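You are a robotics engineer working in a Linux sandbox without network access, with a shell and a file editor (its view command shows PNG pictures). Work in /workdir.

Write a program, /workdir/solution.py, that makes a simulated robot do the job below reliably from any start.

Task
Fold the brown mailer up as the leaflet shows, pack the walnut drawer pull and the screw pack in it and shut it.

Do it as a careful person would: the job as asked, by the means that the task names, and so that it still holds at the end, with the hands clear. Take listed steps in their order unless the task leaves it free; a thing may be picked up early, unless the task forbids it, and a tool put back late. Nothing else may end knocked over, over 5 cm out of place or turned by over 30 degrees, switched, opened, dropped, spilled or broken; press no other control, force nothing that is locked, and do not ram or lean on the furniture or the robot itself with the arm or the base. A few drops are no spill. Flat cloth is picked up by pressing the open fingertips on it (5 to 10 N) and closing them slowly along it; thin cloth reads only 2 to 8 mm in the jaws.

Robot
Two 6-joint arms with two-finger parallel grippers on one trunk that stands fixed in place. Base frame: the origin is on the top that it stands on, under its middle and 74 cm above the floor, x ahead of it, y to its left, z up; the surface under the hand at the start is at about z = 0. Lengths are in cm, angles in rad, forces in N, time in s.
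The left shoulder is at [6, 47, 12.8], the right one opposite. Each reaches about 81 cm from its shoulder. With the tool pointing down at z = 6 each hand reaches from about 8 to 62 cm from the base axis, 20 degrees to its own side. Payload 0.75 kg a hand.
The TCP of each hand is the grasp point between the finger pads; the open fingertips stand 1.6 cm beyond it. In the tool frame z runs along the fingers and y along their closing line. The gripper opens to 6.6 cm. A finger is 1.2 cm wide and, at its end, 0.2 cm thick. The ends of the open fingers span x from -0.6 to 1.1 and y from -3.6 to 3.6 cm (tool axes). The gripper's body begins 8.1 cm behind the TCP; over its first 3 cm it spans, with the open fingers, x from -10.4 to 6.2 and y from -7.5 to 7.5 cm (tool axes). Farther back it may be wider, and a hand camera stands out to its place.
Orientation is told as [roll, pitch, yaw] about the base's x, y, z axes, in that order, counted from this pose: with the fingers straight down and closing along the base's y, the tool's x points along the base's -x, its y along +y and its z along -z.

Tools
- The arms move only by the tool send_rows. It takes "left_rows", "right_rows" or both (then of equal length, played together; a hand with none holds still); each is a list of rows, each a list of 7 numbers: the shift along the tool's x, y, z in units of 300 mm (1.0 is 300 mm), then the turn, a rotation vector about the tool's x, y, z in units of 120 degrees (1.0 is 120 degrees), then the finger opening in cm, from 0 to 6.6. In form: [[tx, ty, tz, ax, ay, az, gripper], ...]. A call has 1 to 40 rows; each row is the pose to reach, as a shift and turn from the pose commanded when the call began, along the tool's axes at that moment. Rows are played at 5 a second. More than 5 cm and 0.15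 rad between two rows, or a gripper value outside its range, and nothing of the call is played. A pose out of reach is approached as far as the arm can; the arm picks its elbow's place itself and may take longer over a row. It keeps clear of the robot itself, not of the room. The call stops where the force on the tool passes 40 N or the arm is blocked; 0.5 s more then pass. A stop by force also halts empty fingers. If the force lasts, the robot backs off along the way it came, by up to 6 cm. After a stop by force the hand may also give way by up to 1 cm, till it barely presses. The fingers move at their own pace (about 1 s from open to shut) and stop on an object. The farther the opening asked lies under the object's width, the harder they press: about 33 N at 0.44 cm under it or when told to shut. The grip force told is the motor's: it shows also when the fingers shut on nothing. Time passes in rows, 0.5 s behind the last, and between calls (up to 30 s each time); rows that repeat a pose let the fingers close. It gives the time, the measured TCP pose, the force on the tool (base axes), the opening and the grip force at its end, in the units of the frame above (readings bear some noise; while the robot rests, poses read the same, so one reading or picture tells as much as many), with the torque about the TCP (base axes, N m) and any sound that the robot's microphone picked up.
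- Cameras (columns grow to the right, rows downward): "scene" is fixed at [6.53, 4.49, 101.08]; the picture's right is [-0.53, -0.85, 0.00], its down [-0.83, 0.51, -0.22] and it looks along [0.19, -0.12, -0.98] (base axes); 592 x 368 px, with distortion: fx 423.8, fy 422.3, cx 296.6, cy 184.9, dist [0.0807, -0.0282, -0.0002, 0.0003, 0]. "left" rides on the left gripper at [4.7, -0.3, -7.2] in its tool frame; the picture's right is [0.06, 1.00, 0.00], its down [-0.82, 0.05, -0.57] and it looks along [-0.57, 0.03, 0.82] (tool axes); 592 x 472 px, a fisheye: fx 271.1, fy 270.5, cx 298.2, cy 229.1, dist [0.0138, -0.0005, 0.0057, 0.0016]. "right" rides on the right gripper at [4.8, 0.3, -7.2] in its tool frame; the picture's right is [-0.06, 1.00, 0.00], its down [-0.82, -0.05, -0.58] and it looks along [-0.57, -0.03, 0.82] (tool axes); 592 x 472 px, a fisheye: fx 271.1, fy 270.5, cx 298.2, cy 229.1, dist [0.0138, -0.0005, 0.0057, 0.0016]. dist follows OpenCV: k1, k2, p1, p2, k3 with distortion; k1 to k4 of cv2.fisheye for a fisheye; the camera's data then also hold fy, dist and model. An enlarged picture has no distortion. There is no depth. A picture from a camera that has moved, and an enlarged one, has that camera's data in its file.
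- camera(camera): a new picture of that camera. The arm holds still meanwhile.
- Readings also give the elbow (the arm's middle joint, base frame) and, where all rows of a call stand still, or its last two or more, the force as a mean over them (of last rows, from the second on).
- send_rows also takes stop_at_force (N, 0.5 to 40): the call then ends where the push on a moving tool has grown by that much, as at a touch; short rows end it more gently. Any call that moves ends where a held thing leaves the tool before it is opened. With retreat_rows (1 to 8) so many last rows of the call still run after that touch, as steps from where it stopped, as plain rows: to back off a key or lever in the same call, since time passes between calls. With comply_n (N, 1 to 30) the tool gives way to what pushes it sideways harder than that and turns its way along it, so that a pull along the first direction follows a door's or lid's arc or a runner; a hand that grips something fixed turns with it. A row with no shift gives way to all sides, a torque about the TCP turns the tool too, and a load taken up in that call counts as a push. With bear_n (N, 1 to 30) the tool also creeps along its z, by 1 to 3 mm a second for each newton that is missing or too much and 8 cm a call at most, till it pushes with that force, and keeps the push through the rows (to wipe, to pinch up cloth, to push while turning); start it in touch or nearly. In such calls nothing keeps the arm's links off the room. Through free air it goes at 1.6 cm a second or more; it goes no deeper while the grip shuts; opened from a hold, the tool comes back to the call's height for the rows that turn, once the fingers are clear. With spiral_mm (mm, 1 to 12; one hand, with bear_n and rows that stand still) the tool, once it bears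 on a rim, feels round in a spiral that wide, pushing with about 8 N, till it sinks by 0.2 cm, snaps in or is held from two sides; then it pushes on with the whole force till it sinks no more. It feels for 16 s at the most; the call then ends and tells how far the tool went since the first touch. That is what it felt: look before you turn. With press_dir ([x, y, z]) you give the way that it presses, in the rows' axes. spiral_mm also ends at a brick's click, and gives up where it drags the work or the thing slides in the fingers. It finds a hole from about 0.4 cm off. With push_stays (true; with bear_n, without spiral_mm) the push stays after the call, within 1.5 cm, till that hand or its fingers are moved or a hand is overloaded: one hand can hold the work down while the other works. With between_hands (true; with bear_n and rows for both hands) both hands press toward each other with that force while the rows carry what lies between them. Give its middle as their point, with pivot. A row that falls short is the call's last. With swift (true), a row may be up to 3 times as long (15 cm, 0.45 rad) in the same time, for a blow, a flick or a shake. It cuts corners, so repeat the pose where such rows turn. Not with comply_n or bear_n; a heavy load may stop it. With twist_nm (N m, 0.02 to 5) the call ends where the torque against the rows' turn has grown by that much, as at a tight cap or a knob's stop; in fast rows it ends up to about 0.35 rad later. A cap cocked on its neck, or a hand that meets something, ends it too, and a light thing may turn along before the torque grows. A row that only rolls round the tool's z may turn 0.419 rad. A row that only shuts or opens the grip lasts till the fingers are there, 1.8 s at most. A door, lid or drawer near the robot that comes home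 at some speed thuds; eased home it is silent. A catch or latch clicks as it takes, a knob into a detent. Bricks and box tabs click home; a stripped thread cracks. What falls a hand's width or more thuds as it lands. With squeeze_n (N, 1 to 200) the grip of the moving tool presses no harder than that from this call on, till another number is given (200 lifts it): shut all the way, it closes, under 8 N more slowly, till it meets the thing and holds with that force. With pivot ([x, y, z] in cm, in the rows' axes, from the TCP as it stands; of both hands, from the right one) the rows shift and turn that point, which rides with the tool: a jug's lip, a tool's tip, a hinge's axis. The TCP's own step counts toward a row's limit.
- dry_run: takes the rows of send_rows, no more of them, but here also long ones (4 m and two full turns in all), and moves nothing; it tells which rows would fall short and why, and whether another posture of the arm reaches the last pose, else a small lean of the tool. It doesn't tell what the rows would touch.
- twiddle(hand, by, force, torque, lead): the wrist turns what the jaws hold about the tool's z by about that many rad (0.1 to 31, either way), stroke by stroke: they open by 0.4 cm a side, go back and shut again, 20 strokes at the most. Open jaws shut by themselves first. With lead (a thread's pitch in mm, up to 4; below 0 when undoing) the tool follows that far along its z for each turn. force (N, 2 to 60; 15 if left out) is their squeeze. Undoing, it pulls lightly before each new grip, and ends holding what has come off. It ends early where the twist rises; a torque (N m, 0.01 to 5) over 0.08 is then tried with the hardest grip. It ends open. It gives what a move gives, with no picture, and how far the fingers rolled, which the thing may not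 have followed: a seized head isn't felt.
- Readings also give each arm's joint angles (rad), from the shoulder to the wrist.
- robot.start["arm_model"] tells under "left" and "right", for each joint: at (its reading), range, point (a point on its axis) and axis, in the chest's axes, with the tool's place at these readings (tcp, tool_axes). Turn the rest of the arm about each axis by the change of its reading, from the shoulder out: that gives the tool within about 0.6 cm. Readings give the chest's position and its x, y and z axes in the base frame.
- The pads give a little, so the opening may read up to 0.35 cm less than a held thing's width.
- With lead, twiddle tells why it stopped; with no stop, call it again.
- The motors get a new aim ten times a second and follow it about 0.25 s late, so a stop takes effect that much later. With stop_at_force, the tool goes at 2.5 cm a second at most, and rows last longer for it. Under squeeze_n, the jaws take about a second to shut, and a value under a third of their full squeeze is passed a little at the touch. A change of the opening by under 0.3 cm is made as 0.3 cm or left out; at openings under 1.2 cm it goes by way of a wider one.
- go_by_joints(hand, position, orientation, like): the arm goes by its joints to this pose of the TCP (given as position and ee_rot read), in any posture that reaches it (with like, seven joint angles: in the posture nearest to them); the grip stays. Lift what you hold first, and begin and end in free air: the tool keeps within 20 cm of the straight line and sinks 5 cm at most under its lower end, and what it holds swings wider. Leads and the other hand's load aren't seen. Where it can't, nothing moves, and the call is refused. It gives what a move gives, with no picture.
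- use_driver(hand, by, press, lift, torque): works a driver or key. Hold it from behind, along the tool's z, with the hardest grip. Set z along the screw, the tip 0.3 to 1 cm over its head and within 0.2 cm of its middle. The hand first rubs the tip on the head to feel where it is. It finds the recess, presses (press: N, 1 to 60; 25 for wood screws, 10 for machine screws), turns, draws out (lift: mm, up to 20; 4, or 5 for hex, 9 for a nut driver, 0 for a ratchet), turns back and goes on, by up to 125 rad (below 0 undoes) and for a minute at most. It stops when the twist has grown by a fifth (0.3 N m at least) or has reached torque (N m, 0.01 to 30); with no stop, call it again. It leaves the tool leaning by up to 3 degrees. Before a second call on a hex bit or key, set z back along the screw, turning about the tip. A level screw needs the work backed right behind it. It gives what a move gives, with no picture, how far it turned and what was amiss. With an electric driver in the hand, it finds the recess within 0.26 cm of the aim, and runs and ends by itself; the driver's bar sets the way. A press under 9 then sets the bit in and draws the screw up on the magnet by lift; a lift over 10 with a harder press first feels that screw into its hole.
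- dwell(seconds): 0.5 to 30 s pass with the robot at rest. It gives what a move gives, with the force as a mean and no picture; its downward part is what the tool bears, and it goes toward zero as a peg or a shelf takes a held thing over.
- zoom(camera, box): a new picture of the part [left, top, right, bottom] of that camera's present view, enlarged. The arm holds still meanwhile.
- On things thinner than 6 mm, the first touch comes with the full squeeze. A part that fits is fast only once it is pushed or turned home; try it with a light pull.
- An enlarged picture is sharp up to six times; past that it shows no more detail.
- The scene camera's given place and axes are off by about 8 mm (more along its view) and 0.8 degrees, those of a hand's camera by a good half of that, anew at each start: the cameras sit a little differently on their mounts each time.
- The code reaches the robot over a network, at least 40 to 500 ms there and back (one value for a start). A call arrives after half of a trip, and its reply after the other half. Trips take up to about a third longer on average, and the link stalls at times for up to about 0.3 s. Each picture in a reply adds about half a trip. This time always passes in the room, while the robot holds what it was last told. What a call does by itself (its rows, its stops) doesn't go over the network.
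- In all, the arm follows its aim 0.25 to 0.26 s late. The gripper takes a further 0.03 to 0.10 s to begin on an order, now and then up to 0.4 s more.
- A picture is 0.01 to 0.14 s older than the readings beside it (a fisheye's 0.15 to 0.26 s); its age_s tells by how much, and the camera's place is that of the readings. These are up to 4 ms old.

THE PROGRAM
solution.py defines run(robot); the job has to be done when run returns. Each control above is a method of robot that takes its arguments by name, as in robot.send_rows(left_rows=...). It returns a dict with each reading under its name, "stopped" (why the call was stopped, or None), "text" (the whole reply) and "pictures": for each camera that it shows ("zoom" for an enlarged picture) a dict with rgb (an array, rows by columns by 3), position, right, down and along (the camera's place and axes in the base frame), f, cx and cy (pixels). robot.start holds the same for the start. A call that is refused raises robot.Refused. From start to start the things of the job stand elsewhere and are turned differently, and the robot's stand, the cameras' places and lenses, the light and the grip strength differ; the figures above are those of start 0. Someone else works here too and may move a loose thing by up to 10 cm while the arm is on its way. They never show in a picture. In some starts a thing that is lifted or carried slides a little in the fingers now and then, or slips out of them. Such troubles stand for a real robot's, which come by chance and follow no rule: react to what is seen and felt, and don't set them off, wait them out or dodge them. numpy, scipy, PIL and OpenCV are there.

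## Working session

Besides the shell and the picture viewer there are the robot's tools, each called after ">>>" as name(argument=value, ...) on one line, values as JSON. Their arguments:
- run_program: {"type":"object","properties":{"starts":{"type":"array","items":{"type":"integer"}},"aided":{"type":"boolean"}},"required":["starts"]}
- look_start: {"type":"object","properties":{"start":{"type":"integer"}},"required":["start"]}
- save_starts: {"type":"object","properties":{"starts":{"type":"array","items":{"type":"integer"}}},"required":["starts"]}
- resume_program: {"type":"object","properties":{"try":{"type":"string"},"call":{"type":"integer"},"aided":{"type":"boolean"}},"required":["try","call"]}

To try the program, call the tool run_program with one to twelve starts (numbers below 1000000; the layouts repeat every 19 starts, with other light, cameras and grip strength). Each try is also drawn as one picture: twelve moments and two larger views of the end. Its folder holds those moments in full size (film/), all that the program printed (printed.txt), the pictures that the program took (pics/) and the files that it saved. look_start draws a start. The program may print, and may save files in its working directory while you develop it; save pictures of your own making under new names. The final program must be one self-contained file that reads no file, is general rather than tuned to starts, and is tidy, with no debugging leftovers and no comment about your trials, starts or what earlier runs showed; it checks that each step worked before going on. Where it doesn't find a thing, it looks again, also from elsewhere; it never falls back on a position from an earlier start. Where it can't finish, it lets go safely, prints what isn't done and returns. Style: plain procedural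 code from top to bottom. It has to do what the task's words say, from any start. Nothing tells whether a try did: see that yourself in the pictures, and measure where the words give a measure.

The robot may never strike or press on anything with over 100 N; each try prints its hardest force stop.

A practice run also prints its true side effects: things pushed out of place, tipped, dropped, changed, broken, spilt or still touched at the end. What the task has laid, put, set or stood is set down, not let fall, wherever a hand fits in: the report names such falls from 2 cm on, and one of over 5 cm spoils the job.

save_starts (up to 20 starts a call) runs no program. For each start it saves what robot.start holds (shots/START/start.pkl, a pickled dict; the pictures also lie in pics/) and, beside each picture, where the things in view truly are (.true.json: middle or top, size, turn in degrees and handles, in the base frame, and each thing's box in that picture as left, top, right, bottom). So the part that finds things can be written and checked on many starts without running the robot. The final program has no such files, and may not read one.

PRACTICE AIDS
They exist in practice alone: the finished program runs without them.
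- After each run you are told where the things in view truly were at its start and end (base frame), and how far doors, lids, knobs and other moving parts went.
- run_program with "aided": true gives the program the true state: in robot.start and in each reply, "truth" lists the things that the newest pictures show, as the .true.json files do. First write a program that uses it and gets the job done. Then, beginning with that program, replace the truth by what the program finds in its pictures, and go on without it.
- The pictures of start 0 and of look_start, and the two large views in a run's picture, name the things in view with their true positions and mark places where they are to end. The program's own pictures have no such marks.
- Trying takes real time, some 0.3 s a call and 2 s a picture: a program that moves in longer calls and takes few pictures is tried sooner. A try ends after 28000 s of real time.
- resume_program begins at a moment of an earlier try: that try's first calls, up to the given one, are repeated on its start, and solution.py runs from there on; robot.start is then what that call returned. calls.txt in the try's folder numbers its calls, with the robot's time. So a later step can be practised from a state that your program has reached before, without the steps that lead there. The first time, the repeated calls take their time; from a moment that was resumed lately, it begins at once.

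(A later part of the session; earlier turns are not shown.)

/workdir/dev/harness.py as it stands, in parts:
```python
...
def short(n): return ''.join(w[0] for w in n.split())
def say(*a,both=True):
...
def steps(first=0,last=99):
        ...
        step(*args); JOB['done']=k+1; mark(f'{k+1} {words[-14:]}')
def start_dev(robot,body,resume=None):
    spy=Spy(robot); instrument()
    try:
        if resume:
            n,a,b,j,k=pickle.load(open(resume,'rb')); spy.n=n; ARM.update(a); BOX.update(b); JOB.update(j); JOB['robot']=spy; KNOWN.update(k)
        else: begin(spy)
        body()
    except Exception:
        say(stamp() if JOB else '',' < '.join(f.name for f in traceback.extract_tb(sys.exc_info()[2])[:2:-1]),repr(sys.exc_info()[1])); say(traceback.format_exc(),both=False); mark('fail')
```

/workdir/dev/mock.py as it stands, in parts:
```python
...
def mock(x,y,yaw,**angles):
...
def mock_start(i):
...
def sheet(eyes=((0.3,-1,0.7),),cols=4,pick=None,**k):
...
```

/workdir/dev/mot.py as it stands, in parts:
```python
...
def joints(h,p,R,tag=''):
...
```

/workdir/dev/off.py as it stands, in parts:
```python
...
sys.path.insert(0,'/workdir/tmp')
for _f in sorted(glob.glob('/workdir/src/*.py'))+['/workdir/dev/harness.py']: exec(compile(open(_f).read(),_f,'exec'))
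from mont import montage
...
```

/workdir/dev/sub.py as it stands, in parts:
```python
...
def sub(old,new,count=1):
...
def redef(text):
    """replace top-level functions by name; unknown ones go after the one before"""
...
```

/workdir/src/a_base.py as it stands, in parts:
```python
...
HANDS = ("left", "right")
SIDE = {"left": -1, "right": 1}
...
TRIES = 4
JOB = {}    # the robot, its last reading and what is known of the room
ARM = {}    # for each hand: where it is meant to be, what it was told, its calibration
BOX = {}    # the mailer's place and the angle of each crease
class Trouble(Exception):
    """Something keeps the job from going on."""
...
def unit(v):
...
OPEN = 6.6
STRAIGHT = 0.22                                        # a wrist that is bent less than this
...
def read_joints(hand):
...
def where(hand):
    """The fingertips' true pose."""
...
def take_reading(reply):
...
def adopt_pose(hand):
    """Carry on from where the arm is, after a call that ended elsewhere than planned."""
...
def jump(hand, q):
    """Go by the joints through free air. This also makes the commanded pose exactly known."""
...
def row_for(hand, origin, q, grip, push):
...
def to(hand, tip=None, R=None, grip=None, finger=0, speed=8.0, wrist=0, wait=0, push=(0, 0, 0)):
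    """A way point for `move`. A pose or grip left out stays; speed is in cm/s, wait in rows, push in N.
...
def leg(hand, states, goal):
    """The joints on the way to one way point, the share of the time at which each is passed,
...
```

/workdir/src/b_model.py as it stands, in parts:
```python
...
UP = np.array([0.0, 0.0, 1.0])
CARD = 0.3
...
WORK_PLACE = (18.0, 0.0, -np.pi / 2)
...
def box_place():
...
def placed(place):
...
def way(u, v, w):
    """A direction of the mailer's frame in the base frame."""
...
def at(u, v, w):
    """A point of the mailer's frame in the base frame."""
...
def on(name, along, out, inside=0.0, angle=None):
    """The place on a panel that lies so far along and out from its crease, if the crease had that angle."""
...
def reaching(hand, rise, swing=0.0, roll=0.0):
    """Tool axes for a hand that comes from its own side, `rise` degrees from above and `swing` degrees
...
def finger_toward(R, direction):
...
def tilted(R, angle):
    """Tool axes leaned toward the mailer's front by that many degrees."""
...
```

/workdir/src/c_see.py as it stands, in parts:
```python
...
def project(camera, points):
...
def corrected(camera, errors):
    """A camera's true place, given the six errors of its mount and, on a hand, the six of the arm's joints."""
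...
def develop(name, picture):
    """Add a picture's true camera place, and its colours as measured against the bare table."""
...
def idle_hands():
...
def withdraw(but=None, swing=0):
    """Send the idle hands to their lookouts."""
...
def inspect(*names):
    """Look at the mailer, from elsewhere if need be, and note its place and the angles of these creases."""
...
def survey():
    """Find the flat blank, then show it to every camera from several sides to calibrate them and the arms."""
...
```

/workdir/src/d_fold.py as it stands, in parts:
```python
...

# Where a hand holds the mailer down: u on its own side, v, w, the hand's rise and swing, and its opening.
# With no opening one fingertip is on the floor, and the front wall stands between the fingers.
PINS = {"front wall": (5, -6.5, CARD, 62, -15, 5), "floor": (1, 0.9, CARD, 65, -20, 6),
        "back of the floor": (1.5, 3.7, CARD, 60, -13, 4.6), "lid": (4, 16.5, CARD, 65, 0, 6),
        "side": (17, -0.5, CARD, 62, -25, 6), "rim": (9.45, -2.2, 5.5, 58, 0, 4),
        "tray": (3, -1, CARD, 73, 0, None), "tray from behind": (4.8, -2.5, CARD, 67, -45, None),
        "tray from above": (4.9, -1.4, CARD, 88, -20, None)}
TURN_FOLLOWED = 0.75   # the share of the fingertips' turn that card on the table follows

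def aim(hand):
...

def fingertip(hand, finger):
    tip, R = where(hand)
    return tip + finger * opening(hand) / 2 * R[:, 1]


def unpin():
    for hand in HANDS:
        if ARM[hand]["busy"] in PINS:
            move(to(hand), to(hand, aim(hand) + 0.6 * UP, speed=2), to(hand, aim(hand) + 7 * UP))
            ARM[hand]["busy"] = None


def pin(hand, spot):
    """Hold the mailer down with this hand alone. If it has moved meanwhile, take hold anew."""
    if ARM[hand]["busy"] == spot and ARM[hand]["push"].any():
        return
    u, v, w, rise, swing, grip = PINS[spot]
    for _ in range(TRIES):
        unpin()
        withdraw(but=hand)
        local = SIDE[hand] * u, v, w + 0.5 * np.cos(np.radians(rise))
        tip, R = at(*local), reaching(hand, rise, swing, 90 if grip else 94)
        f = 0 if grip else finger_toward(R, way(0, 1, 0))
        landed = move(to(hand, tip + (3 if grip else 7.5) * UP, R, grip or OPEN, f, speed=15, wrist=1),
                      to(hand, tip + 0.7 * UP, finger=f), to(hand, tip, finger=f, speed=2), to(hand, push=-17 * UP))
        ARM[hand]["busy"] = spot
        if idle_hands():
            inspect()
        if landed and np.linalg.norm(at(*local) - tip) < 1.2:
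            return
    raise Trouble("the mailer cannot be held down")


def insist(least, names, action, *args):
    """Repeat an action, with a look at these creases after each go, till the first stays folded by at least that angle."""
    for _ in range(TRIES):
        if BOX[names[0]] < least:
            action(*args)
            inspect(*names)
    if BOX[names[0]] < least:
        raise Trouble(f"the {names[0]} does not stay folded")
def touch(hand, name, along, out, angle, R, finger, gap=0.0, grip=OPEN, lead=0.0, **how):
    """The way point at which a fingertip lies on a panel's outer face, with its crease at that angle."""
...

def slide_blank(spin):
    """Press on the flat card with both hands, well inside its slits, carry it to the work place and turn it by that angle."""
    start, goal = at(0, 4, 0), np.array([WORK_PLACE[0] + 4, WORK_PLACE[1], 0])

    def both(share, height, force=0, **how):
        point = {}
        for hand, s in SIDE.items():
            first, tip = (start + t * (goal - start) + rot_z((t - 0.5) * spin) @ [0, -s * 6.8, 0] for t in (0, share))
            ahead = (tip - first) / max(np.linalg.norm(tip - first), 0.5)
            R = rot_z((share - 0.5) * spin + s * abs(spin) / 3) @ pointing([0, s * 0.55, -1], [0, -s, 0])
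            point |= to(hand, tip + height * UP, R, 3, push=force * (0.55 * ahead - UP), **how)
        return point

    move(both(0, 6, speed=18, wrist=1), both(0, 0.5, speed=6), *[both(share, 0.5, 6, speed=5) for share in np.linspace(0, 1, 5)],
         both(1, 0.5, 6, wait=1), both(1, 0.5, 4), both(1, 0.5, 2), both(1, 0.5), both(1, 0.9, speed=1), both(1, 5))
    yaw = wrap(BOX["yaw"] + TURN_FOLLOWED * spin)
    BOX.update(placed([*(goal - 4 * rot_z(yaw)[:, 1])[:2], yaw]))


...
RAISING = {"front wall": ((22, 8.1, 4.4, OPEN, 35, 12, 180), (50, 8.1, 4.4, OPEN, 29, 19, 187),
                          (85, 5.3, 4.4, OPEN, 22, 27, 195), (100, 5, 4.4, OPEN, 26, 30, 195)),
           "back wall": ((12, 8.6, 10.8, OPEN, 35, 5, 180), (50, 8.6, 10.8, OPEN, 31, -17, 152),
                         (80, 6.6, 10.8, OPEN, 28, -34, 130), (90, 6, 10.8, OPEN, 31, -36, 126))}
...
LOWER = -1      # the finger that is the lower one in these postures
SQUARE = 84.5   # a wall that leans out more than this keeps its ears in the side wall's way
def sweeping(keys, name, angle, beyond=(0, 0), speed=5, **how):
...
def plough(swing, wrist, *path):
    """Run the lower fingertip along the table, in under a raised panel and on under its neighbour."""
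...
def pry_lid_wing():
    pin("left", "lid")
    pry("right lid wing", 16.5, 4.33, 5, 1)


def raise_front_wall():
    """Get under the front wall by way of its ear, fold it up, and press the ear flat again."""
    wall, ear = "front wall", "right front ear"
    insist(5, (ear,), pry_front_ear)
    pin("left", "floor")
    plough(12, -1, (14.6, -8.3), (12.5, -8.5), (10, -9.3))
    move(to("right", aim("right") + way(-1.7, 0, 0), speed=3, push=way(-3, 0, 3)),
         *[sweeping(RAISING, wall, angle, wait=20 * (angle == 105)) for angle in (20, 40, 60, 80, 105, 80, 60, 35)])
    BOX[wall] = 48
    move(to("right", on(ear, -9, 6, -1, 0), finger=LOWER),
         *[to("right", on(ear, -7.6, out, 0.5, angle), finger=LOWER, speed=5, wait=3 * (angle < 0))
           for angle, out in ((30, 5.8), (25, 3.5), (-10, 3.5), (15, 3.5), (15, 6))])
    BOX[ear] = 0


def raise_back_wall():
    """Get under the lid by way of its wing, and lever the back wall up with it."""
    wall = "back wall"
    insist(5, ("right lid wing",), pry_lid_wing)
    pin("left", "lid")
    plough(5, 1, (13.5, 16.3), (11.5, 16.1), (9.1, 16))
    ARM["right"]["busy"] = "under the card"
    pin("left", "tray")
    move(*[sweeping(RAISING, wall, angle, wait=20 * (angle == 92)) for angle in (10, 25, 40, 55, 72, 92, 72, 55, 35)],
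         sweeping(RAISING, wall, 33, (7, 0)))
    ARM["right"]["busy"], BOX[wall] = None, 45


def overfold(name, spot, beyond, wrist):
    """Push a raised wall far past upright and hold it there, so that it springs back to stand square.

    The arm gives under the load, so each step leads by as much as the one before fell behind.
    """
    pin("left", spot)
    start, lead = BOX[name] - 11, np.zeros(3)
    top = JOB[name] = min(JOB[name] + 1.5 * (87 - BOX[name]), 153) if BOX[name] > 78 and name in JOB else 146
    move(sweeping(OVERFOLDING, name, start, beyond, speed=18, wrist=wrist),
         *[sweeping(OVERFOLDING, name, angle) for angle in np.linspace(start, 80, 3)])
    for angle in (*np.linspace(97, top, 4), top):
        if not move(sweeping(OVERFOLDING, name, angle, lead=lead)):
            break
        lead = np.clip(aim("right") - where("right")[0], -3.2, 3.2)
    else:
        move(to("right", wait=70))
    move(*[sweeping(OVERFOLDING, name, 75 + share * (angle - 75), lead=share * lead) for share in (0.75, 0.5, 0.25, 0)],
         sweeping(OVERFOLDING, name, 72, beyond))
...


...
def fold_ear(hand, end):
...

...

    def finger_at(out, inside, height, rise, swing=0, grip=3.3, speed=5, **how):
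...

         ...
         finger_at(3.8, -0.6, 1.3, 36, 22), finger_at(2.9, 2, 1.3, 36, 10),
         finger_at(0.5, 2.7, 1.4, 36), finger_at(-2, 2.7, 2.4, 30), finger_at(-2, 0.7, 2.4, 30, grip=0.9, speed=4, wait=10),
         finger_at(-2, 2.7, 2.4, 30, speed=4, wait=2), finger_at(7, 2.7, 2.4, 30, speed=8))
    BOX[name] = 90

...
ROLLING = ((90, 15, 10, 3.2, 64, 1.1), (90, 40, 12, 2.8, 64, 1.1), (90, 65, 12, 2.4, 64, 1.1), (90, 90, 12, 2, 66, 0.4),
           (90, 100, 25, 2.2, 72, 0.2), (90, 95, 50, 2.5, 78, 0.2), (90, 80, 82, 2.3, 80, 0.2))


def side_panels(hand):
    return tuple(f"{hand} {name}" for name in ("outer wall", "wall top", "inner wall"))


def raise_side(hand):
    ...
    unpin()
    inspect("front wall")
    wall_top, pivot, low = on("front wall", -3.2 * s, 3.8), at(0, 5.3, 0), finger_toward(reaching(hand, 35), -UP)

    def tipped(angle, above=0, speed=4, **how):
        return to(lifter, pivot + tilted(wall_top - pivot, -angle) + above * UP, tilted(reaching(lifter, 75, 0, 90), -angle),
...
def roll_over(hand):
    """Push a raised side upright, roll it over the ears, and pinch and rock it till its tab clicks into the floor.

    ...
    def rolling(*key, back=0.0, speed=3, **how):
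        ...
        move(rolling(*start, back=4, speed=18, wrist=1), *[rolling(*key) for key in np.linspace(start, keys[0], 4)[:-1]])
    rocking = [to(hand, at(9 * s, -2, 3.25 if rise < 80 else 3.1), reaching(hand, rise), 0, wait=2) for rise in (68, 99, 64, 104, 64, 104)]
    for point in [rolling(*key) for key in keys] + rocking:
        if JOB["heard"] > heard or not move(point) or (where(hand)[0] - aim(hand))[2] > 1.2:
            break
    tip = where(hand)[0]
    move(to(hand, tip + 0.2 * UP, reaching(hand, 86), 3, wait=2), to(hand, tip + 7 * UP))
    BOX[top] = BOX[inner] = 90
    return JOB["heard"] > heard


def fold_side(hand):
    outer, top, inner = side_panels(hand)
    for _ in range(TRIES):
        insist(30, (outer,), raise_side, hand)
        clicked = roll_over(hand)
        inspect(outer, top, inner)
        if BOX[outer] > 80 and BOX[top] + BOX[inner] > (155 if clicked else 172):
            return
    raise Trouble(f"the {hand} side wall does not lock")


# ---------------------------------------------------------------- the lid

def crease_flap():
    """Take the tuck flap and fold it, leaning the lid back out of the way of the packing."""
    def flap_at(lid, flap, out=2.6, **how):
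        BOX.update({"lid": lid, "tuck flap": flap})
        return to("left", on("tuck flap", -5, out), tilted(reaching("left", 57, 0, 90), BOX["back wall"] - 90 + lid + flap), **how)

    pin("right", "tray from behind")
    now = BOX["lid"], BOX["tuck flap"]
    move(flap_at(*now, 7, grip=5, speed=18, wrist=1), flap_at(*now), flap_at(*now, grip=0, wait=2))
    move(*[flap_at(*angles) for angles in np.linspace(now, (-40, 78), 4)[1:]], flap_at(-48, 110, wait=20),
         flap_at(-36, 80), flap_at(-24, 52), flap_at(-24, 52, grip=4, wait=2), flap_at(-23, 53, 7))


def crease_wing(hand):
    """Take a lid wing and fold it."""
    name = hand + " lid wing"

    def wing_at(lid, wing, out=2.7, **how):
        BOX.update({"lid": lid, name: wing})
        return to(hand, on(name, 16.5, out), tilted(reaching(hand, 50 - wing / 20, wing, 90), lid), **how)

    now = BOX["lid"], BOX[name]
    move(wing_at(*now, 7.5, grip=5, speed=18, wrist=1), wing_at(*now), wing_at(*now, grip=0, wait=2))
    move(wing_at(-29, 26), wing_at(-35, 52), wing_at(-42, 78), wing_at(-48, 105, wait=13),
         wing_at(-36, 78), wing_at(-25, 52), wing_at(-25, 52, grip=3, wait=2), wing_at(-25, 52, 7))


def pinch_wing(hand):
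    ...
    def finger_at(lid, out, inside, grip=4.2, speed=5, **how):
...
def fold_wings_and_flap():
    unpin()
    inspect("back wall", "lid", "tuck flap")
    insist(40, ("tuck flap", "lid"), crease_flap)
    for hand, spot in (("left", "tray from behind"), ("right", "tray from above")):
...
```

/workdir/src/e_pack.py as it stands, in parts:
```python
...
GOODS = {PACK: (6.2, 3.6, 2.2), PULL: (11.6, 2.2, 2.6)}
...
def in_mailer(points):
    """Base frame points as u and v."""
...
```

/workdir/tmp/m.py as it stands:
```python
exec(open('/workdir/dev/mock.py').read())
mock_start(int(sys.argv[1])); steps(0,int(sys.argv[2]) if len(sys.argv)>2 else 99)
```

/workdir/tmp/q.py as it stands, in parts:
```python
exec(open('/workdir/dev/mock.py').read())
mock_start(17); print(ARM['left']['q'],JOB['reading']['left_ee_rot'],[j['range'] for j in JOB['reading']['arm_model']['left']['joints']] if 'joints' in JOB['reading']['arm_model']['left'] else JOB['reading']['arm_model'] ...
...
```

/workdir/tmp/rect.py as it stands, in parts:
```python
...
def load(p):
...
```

```bash
cd /workdir && python3 - <<'E'
import sys; sys.path.insert(0,'dev')
from sub import *
redef('''
def play(tracks):
    """Send equally long lists of (joints, opening, push), one entry a row. False if they were cut short.

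    With the wrist straight the force reading means nothing, so such stretches are crossed by the joints.
    Card that gives way between the fingers counts as a lost hold, which matters only when carrying.
    A hand that only holds something down takes up its push again with the next rows.
    """
    stops = 0
    while any(tracks.values()):
        count = 40
        for hand, track in tracks.items():
            straight = [abs(q[4]) < STRAIGHT for q, _, _ in track[:-1]] + [False]
            beyond = straight.index(False)
            if beyond or track[0][0][4] * ARM[hand]["q"][4] < 0:
                jump(hand, track[beyond][0])
                track[:beyond] = [track[beyond]] * beyond
            count = min(count, (straight + [True]).index(True, beyond))
        origins, before = {hand: ARM[hand]["told"] for hand in tracks}, {hand: state_of(hand) for hand in tracks}
        reply = JOB["robot"].send_rows(**{hand + "_rows": [row_for(hand, origins[hand], *entry) for entry in track[:count]]
                                          for hand, track in tracks.items()})
        take_reading(reply)
        if not reply["stopped"] and "out of reach" not in reply["text"]:
            tracks = {hand: track[count:] for hand, track in tracks.items()}
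            continue
        for hand in HANDS:
            adopt_pose(hand)
        stops += 1
        if any(arm["busy"] in GOODS for arm in ARM.values()) or "left the tool" not in reply["text"] or stops > 8:
            for hand, (q, _, push) in before.items():
                if push.any() and np.allclose(q, tracks[hand][-1][0]):
                    ARM[hand].update(q=q, push=push)
            return False
        count = int((re.findall(r"row (\\d+)", reply["text"]) + [count])[0]) - 1
        tracks = {hand: [between(state_of(hand), track[count], share) for share in (0.4, 0.75)] + track[count:]
                  for hand, track in tracks.items()}
    return True


def move(*points):
    """Pass through way points; two joined with | are reached together. False if the move was cut short."""
    tracks = {hand: [state_of(hand)] for hand in HANDS}
    for point in points:
        legs = {h: leg(h, {k: track[-1] for k, track in tracks.items()}, goal) for h, goal in point.items()}
        n = max(rows for *_, rows in legs.values())
        shares = np.minimum(np.arange(1, n + max(goal["wait"] for goal in point.values()) + 1) / n, 1)
        for h in HANDS:
            state = _, grip0, push0 = tracks[h][-1]
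            for t in shares:
                if h in point:
                    qs, times, grip, _ = legs[h]
                    q = np.array([np.interp(t, times, joint) for joint in qs.T])
                    state = q, *between((grip0, push0), (grip, point[h]["push"]), t)
                tracks[h].append(state)
    return play({h: tracks[h][1:] for h in HANDS if ARM[h]["push"].any() or any(h in point for point in points)})


def opening(hand):
    return JOB["reading"][hand + "_gripper_width"]


def state_of(hand):
    return ARM[hand]["q"], ARM[hand]["grip"], ARM[hand]["push"]


def wrap(angle):
    return (angle + np.pi) % (2 * np.pi) - np.pi


def between(first, last, share):
    return tuple(a + share * (b - a) for a, b in zip(first, last))


def look_closely(name, points):
    """An enlarged picture that holds these points, at no finer a scale than keeps its edges crisp."""
    camera = dict(JOB["cameras"][name], joints=read_joints(name) if name in HANDS else None)
    pixels, size = project(corrected(camera, JOB["errors"][name]), points), camera["rgb"].shape[1::-1]
    margin = 0.12 * np.ptp(pixels, axis=0).max()
    low = np.clip(pixels.min(0) - margin, 0, np.subtract(size, 60))
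    high = np.clip(pixels.max(0) + margin, low + 60, size)
    picture = JOB["robot"].zoom(camera=name, box=[int(x) for x in (*low, *high)])["pictures"]["zoom"]
    k = min(pixel_size(picture) / 0.085, 1)
    return develop(name, dict(picture, rgb=cv2.resize(picture["rgb"], None, fx=k, fy=k, interpolation=cv2.INTER_AREA),
                              f=k * picture["f"], cx=k * (picture["cx"] + 0.5) - 0.5, cy=k * (picture["cy"] + 0.5) - 0.5))


def pixel_size(camera):
    return np.linalg.norm(np.subtract(camera["position"], [*WORK_PLACE[:2], 0])) / camera["f"]
''')
sub('''# Where a hand holds the mailer down: u on its own side, v, w, the hand's rise and swing, and its opening.
# With no opening one fingertip is on the floor, and the front wall stands between the fingers.
PINS = {"front wall": (5, -6.5, CARD, 62, -15, 5), "floor": (1, 0.9, CARD, 65, -20, 6),
        "back of the floor": (1.5, 3.7, CARD, 60, -13, 4.6), "lid": (4, 16.5, CARD, 65, 0, 6),
        "side": (17, -0.5, CARD, 62, -25, 6), "rim": (9.45, -2.2, 5.5, 58, 0, 4),
        "tray": (3, -1, CARD, 73, 0, None), "tray from behind": (4.8, -2.5, CARD, 67, -45, None),
        "tray from above": (4.9, -1.4, CARD, 88, -20, None)}
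''','''# Where a hand holds the mailer down: u on its own side, v, w, the hand's rise, swing and roll, its opening,
# and how many fingertips press. Where only one does, the other hangs outside the wall.
PINS = {"front wall": (5, -6.5, 0.53, 62, -15, 90, 5, 2), "floor": (1, 0.9, 0.51, 65, -20, 90, 6, 2),
        "back of the floor": (1.5, 3.7, 0.55, 60, -13, 90, 4.6, 2), "lid": (4, 16.5, 0.51, 65, 0, 90, 6, 2),
        "side": (17, -0.5, 0.53, 62, -25, 90, 6, 2), "tray": (3, -1, 0.45, 73, 0, 94, OPEN, 1),
        "tray from behind": (4.8, -2.5, 0.5, 67, -45, 94, OPEN, 1), "tray from above": (4.9, -1.4, 0.32, 88, -20, 94, OPEN, 1),
        "rim": (8.7, -2.2, 5.7, 32, 0, 0, 3, 1)}
''')
redef('''
def fingertip(hand, finger):
    tip, R = where(hand)
    return tip + finger * opening(hand) / 2 * R[:, 1]


def lag(hand):
    """How far a hand has fallen behind under its load."""
    return np.clip(aim(hand) - where(hand)[0], -3.2, 3.2)


def pin(hand, spot):
    """Hold the mailer down with this hand alone. If it has moved meanwhile, take hold anew."""
    u, v, w, *posture, grip, fingers = PINS[spot]
    for attempt in range(TRIES + 1):
        R = reaching(hand, *posture)
        f = finger_toward(R, way(0, 1, 1)) * (fingers == 1)
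        held = ARM[hand]["busy"] == spot and ARM[hand]["push"].any()
        if held and np.linalg.norm(fingertip(hand, f) - at(SIDE[hand] * u, v, w)) < 1.5:
            return
        unpin()
        if attempt == TRIES:
            raise Trouble("the mailer cannot be held down")
        bring_back()
        withdraw(but=hand)
        tip, R = at(SIDE[hand] * u, v, w), reaching(hand, *posture)
        ARM[hand]["busy"] = spot
        move(to(hand, np.r_[tip[:2], 8 if f else 3.5], R, grip, f, speed=15, wrist=1 if posture[0] > 50 else -1),
             to(hand, tip + 0.7 * UP, finger=f), to(hand, tip, finger=f, speed=2), to(hand, push=-17 * UP))
        if idle_hands() and spot != "rim":
            inspect()


def place_blank():
    """Bring the blank to where both arms reach all round it."""
    for slack in np.linspace(1, 2.5, 4 * TRIES):
        inspect()
        if in_place(slack):
            return survey()
        slide_blank()
    raise Trouble("the mailer does not slide to its place")


def bring_back():
    """Put the mailer back at its place if it has come to lie well off it, while both hands are free."""
    for _ in range(TRIES):
        if len(idle_hands()) == 2 and not in_place(5) and BOX["lid"] < 5:
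            slide_blank() if BOX["back wall"] < 10 else slide_tray()
            inspect()
''')
sub('''def slide_blank(spin):
    """Press on the flat card with both hands, well inside its slits, carry it to the work place and turn it by that angle."""
    start, goal = at(0, 4, 0), np.array([WORK_PLACE[0] + 4, WORK_PLACE[1], 0])
''','''def in_place(slack):
    return abs(wrap(WORK_PLACE[2] - BOX["yaw"])) < 0.04 * slack and np.linalg.norm(box_place()[:2] - WORK_PLACE[:2]) < 0.7 * slack


def slide_tray():
    """Take the upright front wall between the fingers and slide the mailer to the work place."""
    hand = "left" if BOX["y"] > 0 else "right"

    def at_wall(above, **how):
        return to(hand, on("front wall", 3.2 * SIDE[hand], 3.3) + above * UP, reaching(hand, 75, 0, 90), **how)

    withdraw(but=hand)
    move(at_wall(4.5, grip=3, speed=18, wrist=1), at_wall(0, speed=4), at_wall(0, grip=0, wait=2))
    BOX.update(placed(WORK_PLACE))
    move(at_wall(0.2, speed=3), at_wall(0.2, grip=3, wait=2), at_wall(4.5))


def slide_blank():
    """Press on the flat card with both hands, well inside its slits, carry it to the work place and turn it toward its heading."""
    start, goal = at(0, 4, 0), np.array([WORK_PLACE[0] + 4, WORK_PLACE[1], 0])
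    spin = np.clip(wrap(WORK_PLACE[2] - BOX["yaw"]) / TURN_FOLLOWED, -0.95, 0.95)
''')
sub('''lead = np.clip(aim("right") - where("right")[0], -3.2, 3.2)''','lead = lag("right")')
sub('''    unpin()
    inspect("front wall")
    wall_top''','''    unpin()
    inspect("front wall")
    bring_back()
    wall_top''')
redef('''
def raise_front_wall():
    """Get under the front wall by way of its ear and fold it up. Midway it is let down once, which frees
    a fingertip that has caught in the ear's crease."""
    wall, ear = "front wall", "right front ear"
    insist(5, (ear,), pry_front_ear)
    pin("left", "floor")
    plough(12, -1, (14.6, -8.3), (12.5, -8.5), (10, -9.3))
    move(to("right", aim("right") + way(-1.7, 0, 0), speed=3, push=way(-3, 0, 3)),
         *[sweeping(RAISING, wall, angle, wait=20 * (angle == 105)) for angle in (20, 40, 55, 35, 18, 40, 60, 80, 105, 80, 60, 35)])
    BOX[wall] = 48
    move(to("right", on(ear, -9, 6, -1, 0), finger=LOWER))
    flatten_ear(0)


def flatten_ear(wrist):
    """Press the pried ear back into line with its wall, lest it dig in when the wall is pushed over."""
    ear, R = "right front ear", reaching("right", 32, 15, 183)
    clear = max(BOX[ear], 15)
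    keys = (clear + 15, 5.8), (clear + 10, 3.5), (-10, 3.5), (clear, 3.5), (clear, 6)
    move(*[to("right", on(ear, -7.6, out, 0.5, angle), R, OPEN, LOWER, 18 if wrist and not k else 5, wrist * (k == 0), 3 * (angle < 0))
           for k, (angle, out) in enumerate(keys)])
    BOX[ear] = 0


def fold_front_wall():
    names = "front wall", "right front ear"
    insist(25, names, raise_front_wall)
    for _ in range(2):
        if BOX["right front ear"] > 12:
            flatten_ear(-1)
            inspect(*names)
    insist(SQUARE, names, overfold, "front wall", "back of the floor", (2, 2.5), -1)
''')
sub('''finger_at(0.5, 2.7, 1.4, 36), finger_at(-2, 2.7, 2.4, 30), finger_at(-2, 0.7, 2.4, 30, grip=0.9, speed=4, wait=10),
         finger_at(-2, 2.7, 2.4, 30, speed=4, wait=2), finger_at(7, 2.7, 2.4, 30, speed=8))''',
'''finger_at(0.5, 2.7, 1.4, 36), finger_at(-2, 2.7, 2.4, 30, grip=2.95), finger_at(-2, 0.8, 2.4, 30, grip=0.9, speed=0.9, wait=10),
         finger_at(-2, 2.8, 2.4, 30, speed=0.7, wait=1), finger_at(7, 2.8, 2.4, 30, speed=8))''')
sub('''    rocking = [to(hand, at(9 * s, -2, 3.25 if rise < 80 else 3.1), reaching(hand, rise), 0, wait=2) for rise in (68, 99, 64, 104, 64, 104)]
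    for point in [rolling(*key) for key in keys] + rocking:
        if JOB["heard"] > heard or not move(point) or (where(hand)[0] - aim(hand))[2] > 1.2:
            break
    tip = where(hand)[0]
    move(to(hand, tip + 0.2 * UP, reaching(hand, 86), 3, wait=2), to(hand, tip + 7 * UP))
    BOX[top] = BOX[inner] = 90
''','''    seating = [to(hand, at(9 * s, -2, w), reaching(hand, rise), grip, speed=2, wait=2) for w, rise, grip in SEATING]
    for point in [rolling(*key) for key in keys] + seating:
        if JOB["heard"] > heard or not move(point) or lag(hand)[2] < -1.4:
            break
    tip = where(hand)[0]
    move(to(hand, tip + 0.2 * UP, reaching(hand, 86), 3, wait=2), to(hand, tip + 7 * UP))
    BOX.update(zip(names, LOCKED))
''')
sub("and pinch and rock it till its tab clicks","and stroke it down till its tab clicks")
sub('''(90, 80, 82, 2.3, 80, 0.2))
''','''(90, 80, 82, 2.3, 80, 0.2))
# The stages of seating its tab: the fingertips' height, the hand's rise and its opening. A light pinch comes first,
# because a hard one flattens the wall's top and so lifts the tab.
SEATING = ((3.5, 88, 0.9), (2.4, 90, 0.9), (2.6, 90, 1.7), (3.6, 78, 1.7), (3.5, 78, 1), (2.4, 97, 0.6),
           (3.25, 68, 0), (3.1, 99, 0), (3.25, 64, 0), (3.1, 104, 0))
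LOCKED = (89.6, 81, 99)
''')
redef('''
def fold_side(hand):
    outer, top, inner = names = side_panels(hand)
    for _ in range(TRIES):
        insist(30, (outer, "front wall"), raise_side, hand)
        clicked = roll_over(hand)
        inspect("back wall", "front wall", *names)
        if BOX[outer] > 80 and BOX[top] + BOX[inner] > (155 if clicked else 172):
            BOX.update(zip(names + (hand + " front ear", hand + " back ear"), LOCKED + (89.5, 89.5)))
            return
    raise Trouble(f"the {hand} side wall does not lock")


def lead_lid(hand):
    """Fold the tuck flap under, take flap and lid between the fingertips, lead the flap in behind the
    front wall, and press the lid down."""
    along, upright = 4.6 * SIDE[hand], reaching(hand, 62, 0, 90)

    def one_finger(name, out, lid, flap, lean, gap=0.0, **how):
        BOX.update({"lid": lid, "tuck flap": flap})
        R = tilted(upright, lean)
        return touch(hand, name, along, out, BOX[name], R, finger_toward(R, way(0, 1 if name == "lid" else -1, 0)), gap, **how)

    def both_fingers(lid, flap, out):
        BOX.update({"lid": lid, "tuck flap": flap})
        front, back = on("tuck flap", along, out, -0.28), on("lid", along, 5.8, -0.32)
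        lean = np.degrees(np.arcsin(unit(back - front)[2]))
        return to(hand, (front + back) / 2 + lead, tilted(upright, lean), np.linalg.norm(back - front), speed=3)

    now, lead = (BOX["lid"], BOX["tuck flap"]), np.zeros(3)
    if not tucked():
        move(one_finger("tuck flap", 3.2, *now, -15, 2.5, speed=18, wrist=1), one_finger("tuck flap", 3.2, *now, -15, speed=4),
             *[one_finger("tuck flap", 3.2, *key, -20, speed=4) for key in ((5, 62), (22, 76)) if key[0] > now[0]])
        for key in ((33, 92, 3.2), (42, 106, 3.3), (51, 117, 3.3), (57, 119, 3.3), (68, 118, 3.2)):
            if not move(both_fingers(*key)):
                break
            lead = lag(hand)
    else:
        move(one_finger("lid", 7, *now, 8, 3, grip=4.5, speed=18, wrist=1))
    grip = ARM[hand]["grip"]
    move(one_finger("lid", 6.8, 77, 98, 8, grip=grip, speed=2))
    unpin()
    move(*[one_finger("lid", 7, lid, 90, 3, grip=grip, speed=2) for lid in (84, 90)])
    if lag(hand)[2] > -0.8:
        move(to(hand, push=-8 * UP, wait=100))
    move(to(hand), to(hand, aim(hand) + 0.6 * UP, speed=2), to(hand, aim(hand) + 8 * UP))


def tucked():
    """Whether the flap's end is down behind the front wall."""
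    end = on("tuck flap", 0, 4.69)
    return end[2] < 5 and in_mailer(end)[1] > -6


def open_lid(hand):
    """Lift the lid with the fingers under its flap and lean it back, so that it can be led in afresh."""
    def under(lid, aside=0, **how):
        BOX["lid"] = lid
        return to(hand, on("tuck flap", (6 + aside) * SIDE[hand], 1.8, 1.6), reaching(hand, 8, np.interp(lid, (-50, 50), (30, 8)), 90), 0, **how)

    now = BOX["lid"]
    move(under(now, 6, speed=18, wrist=-1), *[under(lid, speed=6) for lid in np.linspace(now, -60, 8)], to(hand, wait=20),
         under(-35), under(-10), under(-10, 6))


def shut_lid():
    inspect("lid", "tuck flap")
    for _ in range(TRIES):
        pin("left", "rim")
        if BOX["lid"] > 10 and not tucked():
            open_lid("right")
            inspect("lid", "tuck flap")
        lead_lid("right")
        inspect("lid", "tuck flap")
        if BOX["lid"] > 85:
            return
    raise Trouble("the lid does not stay shut")
''')
E
python3 - <<'E'
import re
s=open('/workdir/dev/harness.py').read()
s=s.replace("""        if resume:
""","""        if resume:
            if not isinstance(resume,str):
                key=lambda r:np.r_[r['left_position'],r['right_position']]
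                fs=[f'/workdir/runs/{a:03d}_start{b}/state_{c}.pkl' for a,b,c in resume]
                resume=fs[0] if len(fs)==1 else min(fs,key=lambda f:match(robot.start,f)); say(resume)
""")
s=s.replace("def start_dev(","""def match(r,f):
    n,a,b,j,k=pickle.load(open(f,'rb'))
    if 'left_position' in r: return sum(np.abs(np.subtract(r[h+'_position'],j['reading'][h+'_position'])).sum() for h in HANDS)
    return sum(np.abs(np.subtract(t['centre'],k[n]['centre'])).sum()+abs(t['yaw']-k[n]['yaw']) for t in r['truth'] if 'centre' in t and 'yaw' in t and (n:=t['name'].replace('brown mailer','').strip()) in k)
def start_dev(""")
open('/workdir/dev/harness.py','w').write(s)
E
cd /workdir; sed -i 's/; q=JOB\[.q.\]\[0\]\/JOB\[.q.\]\[1\]/; q=float(ok)/' tmp/f.py; python3 tmp/m.py 6 2>&1 | tail -40; grep -n "^\(216\|252\|367\)" runs/048_start{33,32,28}/calls.txt | cut -c1-120; grep MARK runs/048_start3[23]/notes.txt | grep "MARK [56]"
```

```text
-- 1 ind the mailer 21
-- 2 he goods aside 64
-- 3 r to its place 97
raise_front_wall: 10.6s [-0.5  0.7  1.1] [ 0.5 -0.5  1.3] hands=2.29
-- 4 the front wall 211
overfold: 6.6s [-0.8  0.6  1.7] [ 1.3  1.4 -2.4] rleaf=1.39 r.rail/l0.2 r.rail/tf-1.3 r.rail/rlw0.2 r.eye/rlw-1.0
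overfold: 0.6s [-0.8  0.6  1.7] [ 1.2  1.4 -2.3] r.rail/l0.0 r.rail/tf-0.3 r.eye/rlw-1.4
overfold: 0.6s [-0.8  0.6  1.7] [ 1.2  1.3 -2.3] r.eye/rlw-0.7
overfold: 0.6s [-0.8  0.6  1.7] [ 1.2  1.2 -2.2] r.eye/rlw-0.4
overfold: 0.4s [-0.8  0.6  1.7] [ 1.1  1.2 -2.1] r.eye/bw0.1 r.eye/rbe0.1 r.eye/rlw-0.4
overfold: 0.2s [-0.8  0.6  1.7] [ 1.1  1.2 -2.1] r.eye/bw0.1 r.eye/rbe0.1 r.eye/rlw-0.4
overfold: 14.2s [-0.8  0.6  1.7] [ 1.1  1.2 -2.1] r.eye/bw0.1 r.eye/rbe0.1 r.eye/rlw-0.4
-- 5  the back wall 320
-- 6 ld in the ears 406
roll_over: 1.4s [-0.5  0.8  1.5] [-0.   1.2 -1.8] hands=2.48
roll_over: 1.6s [-0.5  0.8  1.5] [-0.1  1.3 -1.8] hands=2.35
-- 7 ight side wall 492
roll_over: 1.4s [0.  1.2 1.8] [ 0.5  0.8 -1.5] hands=2.48
roll_over: 1.6s [0.1 1.3 1.8] [ 0.5  0.8 -1.5] hands=2.35
-- 8 left side wall 578
-- 9 wings and flap 698
-- 10 the screw pack 728
-- 11 he drawer pull 752
-- 12 shut the lid 812
runs/048_start33/calls.txt:216:216 493.9 s zoom
runs/048_start33/calls.txt:252:252 583.1 s zoom
runs/048_start32/calls.txt:216:216 541.6 s send_rows
runs/048_start32/calls.txt:252:252 645.5 s zoom
runs/048_start28/calls.txt:216:216 461.6 s send_rows
runs/048_start28/calls.txt:252:252 548.1 s send_rows
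runs/048_start28/calls.txt:367:367 851.6 s zoom
runs/048_start32/notes.txt:[207 505s] MARK 5  the back wall: bw=86 fw=88 lbe=-9 lfe=-15 rbe=-9 rfe=-14 rlw=12 | 17.9,1.2,-90 | l[-1  0 -1] r[ 0 -1  0]
runs/048_start32/notes.txt:[252 644s] MARK 6 ld in the ears: bw=80 fw=82 lbe=92 lfe=92 rbe=90 rfe=91 rlw=12 | 18.0,1.2,-89 | l[ 1  1 -1]g6.38 r[ 0 -1  0]
runs/048_start33/notes.txt:[171 368s] MARK 5  the back wall: bw=84 fw=88 lfe=-13 rfe=-12 rlw=11 | 17.3,0.9,-92 | l[-1  0  0] r[-1  1  1]
runs/048_start33/notes.txt:[216 494s] MARK 6 ld in the ears: bw=79 fw=81 lbe=92 lfe=92 rbe=89 rfe=90 rlw=11 | 17.6,0.8,-92 | l[ 1 -1  0]g6.43 r[ 1 -1  0]
```

```bash
cd /workdir && python3 - <<'E'
import sys; sys.path.insert(0,'dev')
from sub import *
sub('''            raise Trouble("the mailer cannot be held down")
        bring_back()''','''            raise Trouble("the mailer cannot be held down")
        if attempt:
            inspect()
        bring_back()''')
exec(open('/workdir/dev/mock.py').read())
mock_start(6); import io,contextlib
with contextlib.redirect_stdout(io.StringIO()): steps(0,11)
QUIET[0]=False
BOX.update({'lid':53,'tuck flap':52,'left lid wing':103,'right lid wing':103})
m0=move
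def move(*a):
    for p in a: m0(p); snap(f"{BOX['lid']:.0f}")
    return True
withdraw(); pin('left','rim'); SHOTS.clear(); open_lid('right'); BOX['lid']=-21; withdraw(); SHOTS.clear(); lead_lid('right')
print(len(SHOTS)); sheet(eyes=((1,-0.02,0.02),),pick=[3,4,6,7,8,9,13,14],cols=4,size=(360,330),f=4000,mid=at(0,-1,9))
E
```

```text
move: 3.4s [ 0.8 -0.5  1.1] [ 0.4  1.3 -0.7]
move: 0.2s [ 0.8 -0.6  1.2] [ 0.4  1.3 -0.7]
move: 0.4s [ 0.7 -0.6  1.2] [ 0.4  1.3 -0.7]
move: 0.6s [ 0.7 -0.6  1.2] [ 0.4  1.3 -0.7]
move: 4.0s [ 0.7 -0.6  1.2] [-0.2 -1.2  0.1]
move: 1.0s [ 0.7 -0.6  1.2] [-0.1 -1.1  0. ]
move: 0.6s [ 0.7 -0.6  1.2] [-0.1 -1.   0.1]
move: 0.6s [ 0.7 -0.6  1.2] [-0.1 -0.9  0. ]
move: 0.6s [ 0.7 -0.6  1.2] [-0.1 -0.8  0. ]
move: 0.6s [ 0.7 -0.6  1.2] [-0.1 -0.8  0. ]
move: 0.6s [ 0.7 -0.6  1.2] [-0.1 -0.8  0. ]
move: 0.6s [ 0.7 -0.6  1.2] [-0.  -0.8  0. ]
move: 0.6s [ 0.7 -0.6  1.2] [-0.1 -0.9  0. ]
move: 4.2s [ 0.7 -0.6  1.2] [-0.1 -0.9  0. ]
move: 0.6s [ 0.7 -0.6  1.2] [-0.  -0.8  0. ]
move: 0.6s [ 0.7 -0.6  1.2] [-0.1 -0.8  0. ]
move: 0.8s [ 0.7 -0.6  1.2] [-0.3 -0.8  0.2]
move: 3.0s [ 0.7 -0.6  1.2] [ 0.4  1.3 -0.7]
move: 1.2s [ 0.7 -0.6  1.2] [ 0.5  1.3 -0.8]
move: 0.8s [ 0.7 -0.6  1.2] [ 0.5  1.2 -0.8]
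move: 1.6s [ 0.7 -0.6  1.2] [ 0.6  1.2 -0.7]
move: 1.2s [ 0.7 -0.6  1.2] [ 0.6  1.1 -0.7]
move: 1.0s [ 0.7 -0.6  1.2] [ 0.7  1.  -0.8]
move: 0.6s [ 0.7 -0.6  1.2] [ 0.4  0.7 -0.6]
move: 0.6s [ 0.7 -0.6  1.2] [ 0.   0.6 -0.3]
move: 0.4s [ 0.7 -0.6  1.2] [-0.2  0.5 -0.1]
move: 0.6s [ 0.7 -0.6  1.2] [-0.7  0.5  0.4]
move: 0.8s [ 0.7 -0.6  1.2] [-0.1  0.5 -0.2]
move: 0.6s [ 0.7 -0.6  1.2] [-0.1  0.5 -0.2]
move: 0.4s [ 0.8 -0.6  1.2] [-0.1  0.5 -0.2]
move: 0.8s [ 1.2 -0.4  0.6] [-0.1  0.5 -0.2]
move: 0.4s [ 1.2 -0.4  0.6] [ 0.1  0.5 -0.3]
move: 0.4s [ 1.2 -0.4  0.6] [ 0.1  0.5 -0.3]
move: 20.2s [ 1.2 -0.4  0.6] [ 0.1  0.5 -0.3]
move: 0.2s [ 1.2 -0.4  0.6] [ 0.1  0.5 -0.3]
move: 0.4s [ 1.2 -0.4  0.6] [ 0.1  0.5 -0.3]
move: 1.0s [ 1.2 -0.4  0.6] [ 0.1  0.8 -0.3]
19
```

View /workdir/tmp/a.png

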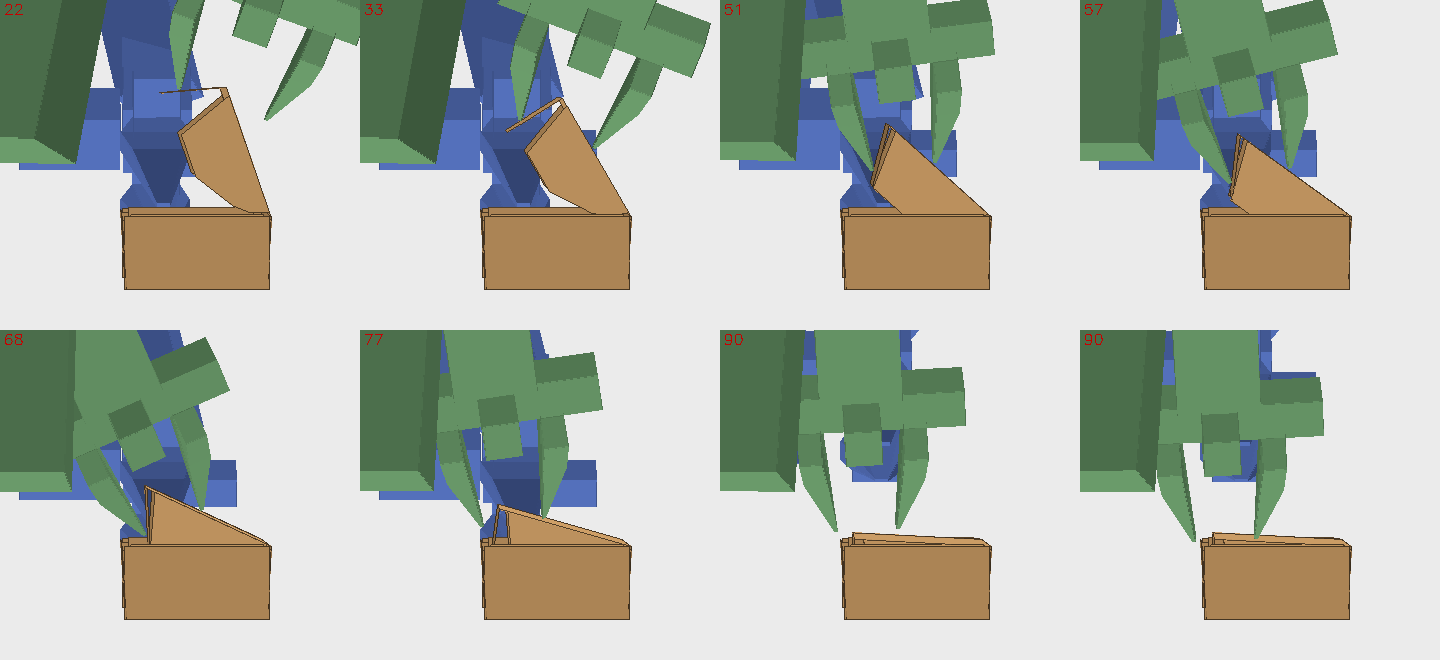

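```bash
cd /workdir && grep -h "MARK [89]" runs/04[5-8]*/notes.txt | grep -o " [bf]w=[0-9]*" | sort | uniq -c; python3 - <<'E'
import sys; sys.path.insert(0,'dev')
from sub import *
sub("(51, 117, 3.3), (57, 119, 3.3), (68, 118, 3.2)","(51, 115, 3.3), (57, 117, 3.3), (68, 117, 3.2)")
sub('''    inspect("back wall", "lid", "tuck flap")
''','''    BOX["front wall"] = BOX["back wall"] = 89.3
    inspect("lid", "tuck flap")
''')
E
echo "def run(robot): start_dev(robot,lambda:steps(0,8 if JOB['done']<8 else 99),[(48,28,367),(48,33,216)])" > dev/e.py; ./mk dev/e.py
```

```text
     14  bw=89
      1  fw=89
     13  fw=90
```

>>> resume_program(try="048_start28", call=367, aided=true)

```text
start 28: the program ran to its end; ended at 919 s after 26 calls; force stops 0; side effects: none; picture: runs/049_start28/film.png
truly, at the start (base frame, cm): brown mailer middle [16.2, -2.4, 0.2], turned -113.0 degrees; walnut drawer pull middle [24.9, -28.2, 1.3], turned -40.0 degrees; brown mailer inside top [16.6, -2.6, 0.3], turned -113.0 degrees; screw pack middle [42.5, -19.7, 1.1], turned 67.0 degrees; brown mailer left back ear middle [27.7, 4.9, 0.2], turned to 0.0 degrees (shut 90.0, open 0.0); brown mailer left lid wing middle [34.5, 0.8, 0.2], turned to 0.0 degrees (shut 90.0, open 0.0); brown mailer back wall middle [23.4, -5.5, 0.2], turned to -0.0 degrees (shut 90.0, open 0.0); brown mailer lid middle [30.4, -8.5, 0.2], turned to -0.0 degrees (shut 90.0, open 0.0); brown mailer left outer wall middle [20.9, 8.6, 0.2], turned to -0.0 degrees (shut 90.0, open 0.0); brown mailer left wall top middle [22.1, 11.4, 0.2], turned to -0.0 degrees (shut 90.0, open 0.0); brown mailer left inner wall middle [23.2, 14.1, 0.2], turned to -0.0 degrees (shut 90.0, open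 0.0); brown mailer tuck flap middle [37.1, -11.3, 0.2], turned to -0.0 degrees (shut 90.0, open 0.0); brown mailer left front ear middle [13.6, 10.9, 0.2], turned to -0.0 degrees (shut 90.0, open 0.0); brown mailer right lid wing middle [26.6, -17.8, 0.2], turned to 0.0 degrees (shut 90.0, open 0.0); brown mailer right back ear middle [18.9, -15.7, 0.2], turned to 0.0 degrees (shut 90.0, open 0.0); brown mailer front wall middle [9.1, 0.6, 0.2], turned to 0.0 degrees (shut 90.0, open 0.0)
truly, at the end (base frame, cm): brown mailer middle [17.3, 1.7, 0.2], turned -93.0 degrees; walnut drawer pull middle [16.0, 2.1, 1.6], turned 87.0 degrees; brown mailer inside top [17.7, 1.7, 0.3], turned -93.0 degrees; screw pack middle [19.6, -0.9, 1.4], turned 86.0 degrees; brown mailer left wall top middle [17.7, 10.7, 5.4], turned to 93.7 degrees (shut 90.0, open 0.0); brown mailer right wall top middle [16.9, -7.3, 5.4], turned to 91.5 degrees (shut 90.0, open 0.0); brown mailer left lid wing middle [17.6, 9.5, 3.6], turned to 103.1 degrees (shut 90.0, open 0.0); brown mailer left outer wall middle [17.8, 11.1, 2.8], turned to 89.5 degrees (shut 90.0, open 0.0); brown mailer left back ear middle [20.6, 10.6, 2.6], turned to 89.4 degrees (shut 90.0, open 0.0); brown mailer left inner wall middle [17.7, 10.4, 2.8], turned to 85.5 degrees (shut 90.0, open 0.0); brown mailer left front ear middle [14.8, 10.9, 2.7], turned to 89.4 degrees (shut 90.0, open 0.0); brown mailer right lid wing middle [16.9, -6.0, 3.6], turned to 103.0 degrees (shut 90.0, open 0.0); brown mailer right outer wall middle [16.9, -7.6, 2.8], turned to 89.5 degrees (shut 90.0, open 0.0); brown mailer right back ear middle [19.7, -7.4, 2.6], turned to 89.4 degrees (shut 90.0, open 0.0); brown mailer right inner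 wall middle [16.9, -6.9, 2.9], turned to 87.7 degrees (shut 90.0, open 0.0); brown mailer right front ear middle [13.9, -7.1, 2.7], turned to 89.4 degrees (shut 90.0, open 0.0)
truly, parts that move: brown mailer left back ear turns from 90 (shut) to 0 (open) degrees: 0 at the start, -27 to 165.2 on the way, 89.4 at the end; brown mailer left lid wing turns from 90 (shut) to 0 (open) degrees: 0 at the start, 0 to 172 on the way, 103.1 at the end; brown mailer back wall turns from 90 (shut) to 0 (open) degrees: -0 at the start, -0 to 147.4 on the way, 91.4 at the end; brown mailer lid turns from 90 (shut) to 0 (open) degrees: -0 at the start, -35.4 to 88.4 on the way, 88.4 at the end; brown mailer left outer wall turns from 90 (shut) to 0 (open) degrees: -0 at the start, -0.1 to 90.5 on the way, 89.5 at the end; brown mailer left wall top turns from 90 (shut) to 0 (open) degrees: -0 at the start, -0.7 to 99.5 on the way, 93.7 at the end; brown mailer left inner wall turns from 90 (shut) to 0 (open) degrees: -0 at the start, -0 to 132.8 on the way, 85.5 at the end; brown mailer tuck flap turns from 90 (shut) to 0 (open) degrees: -0 at the start, -2.5 to 117 on the way, 91.2 at the end
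```

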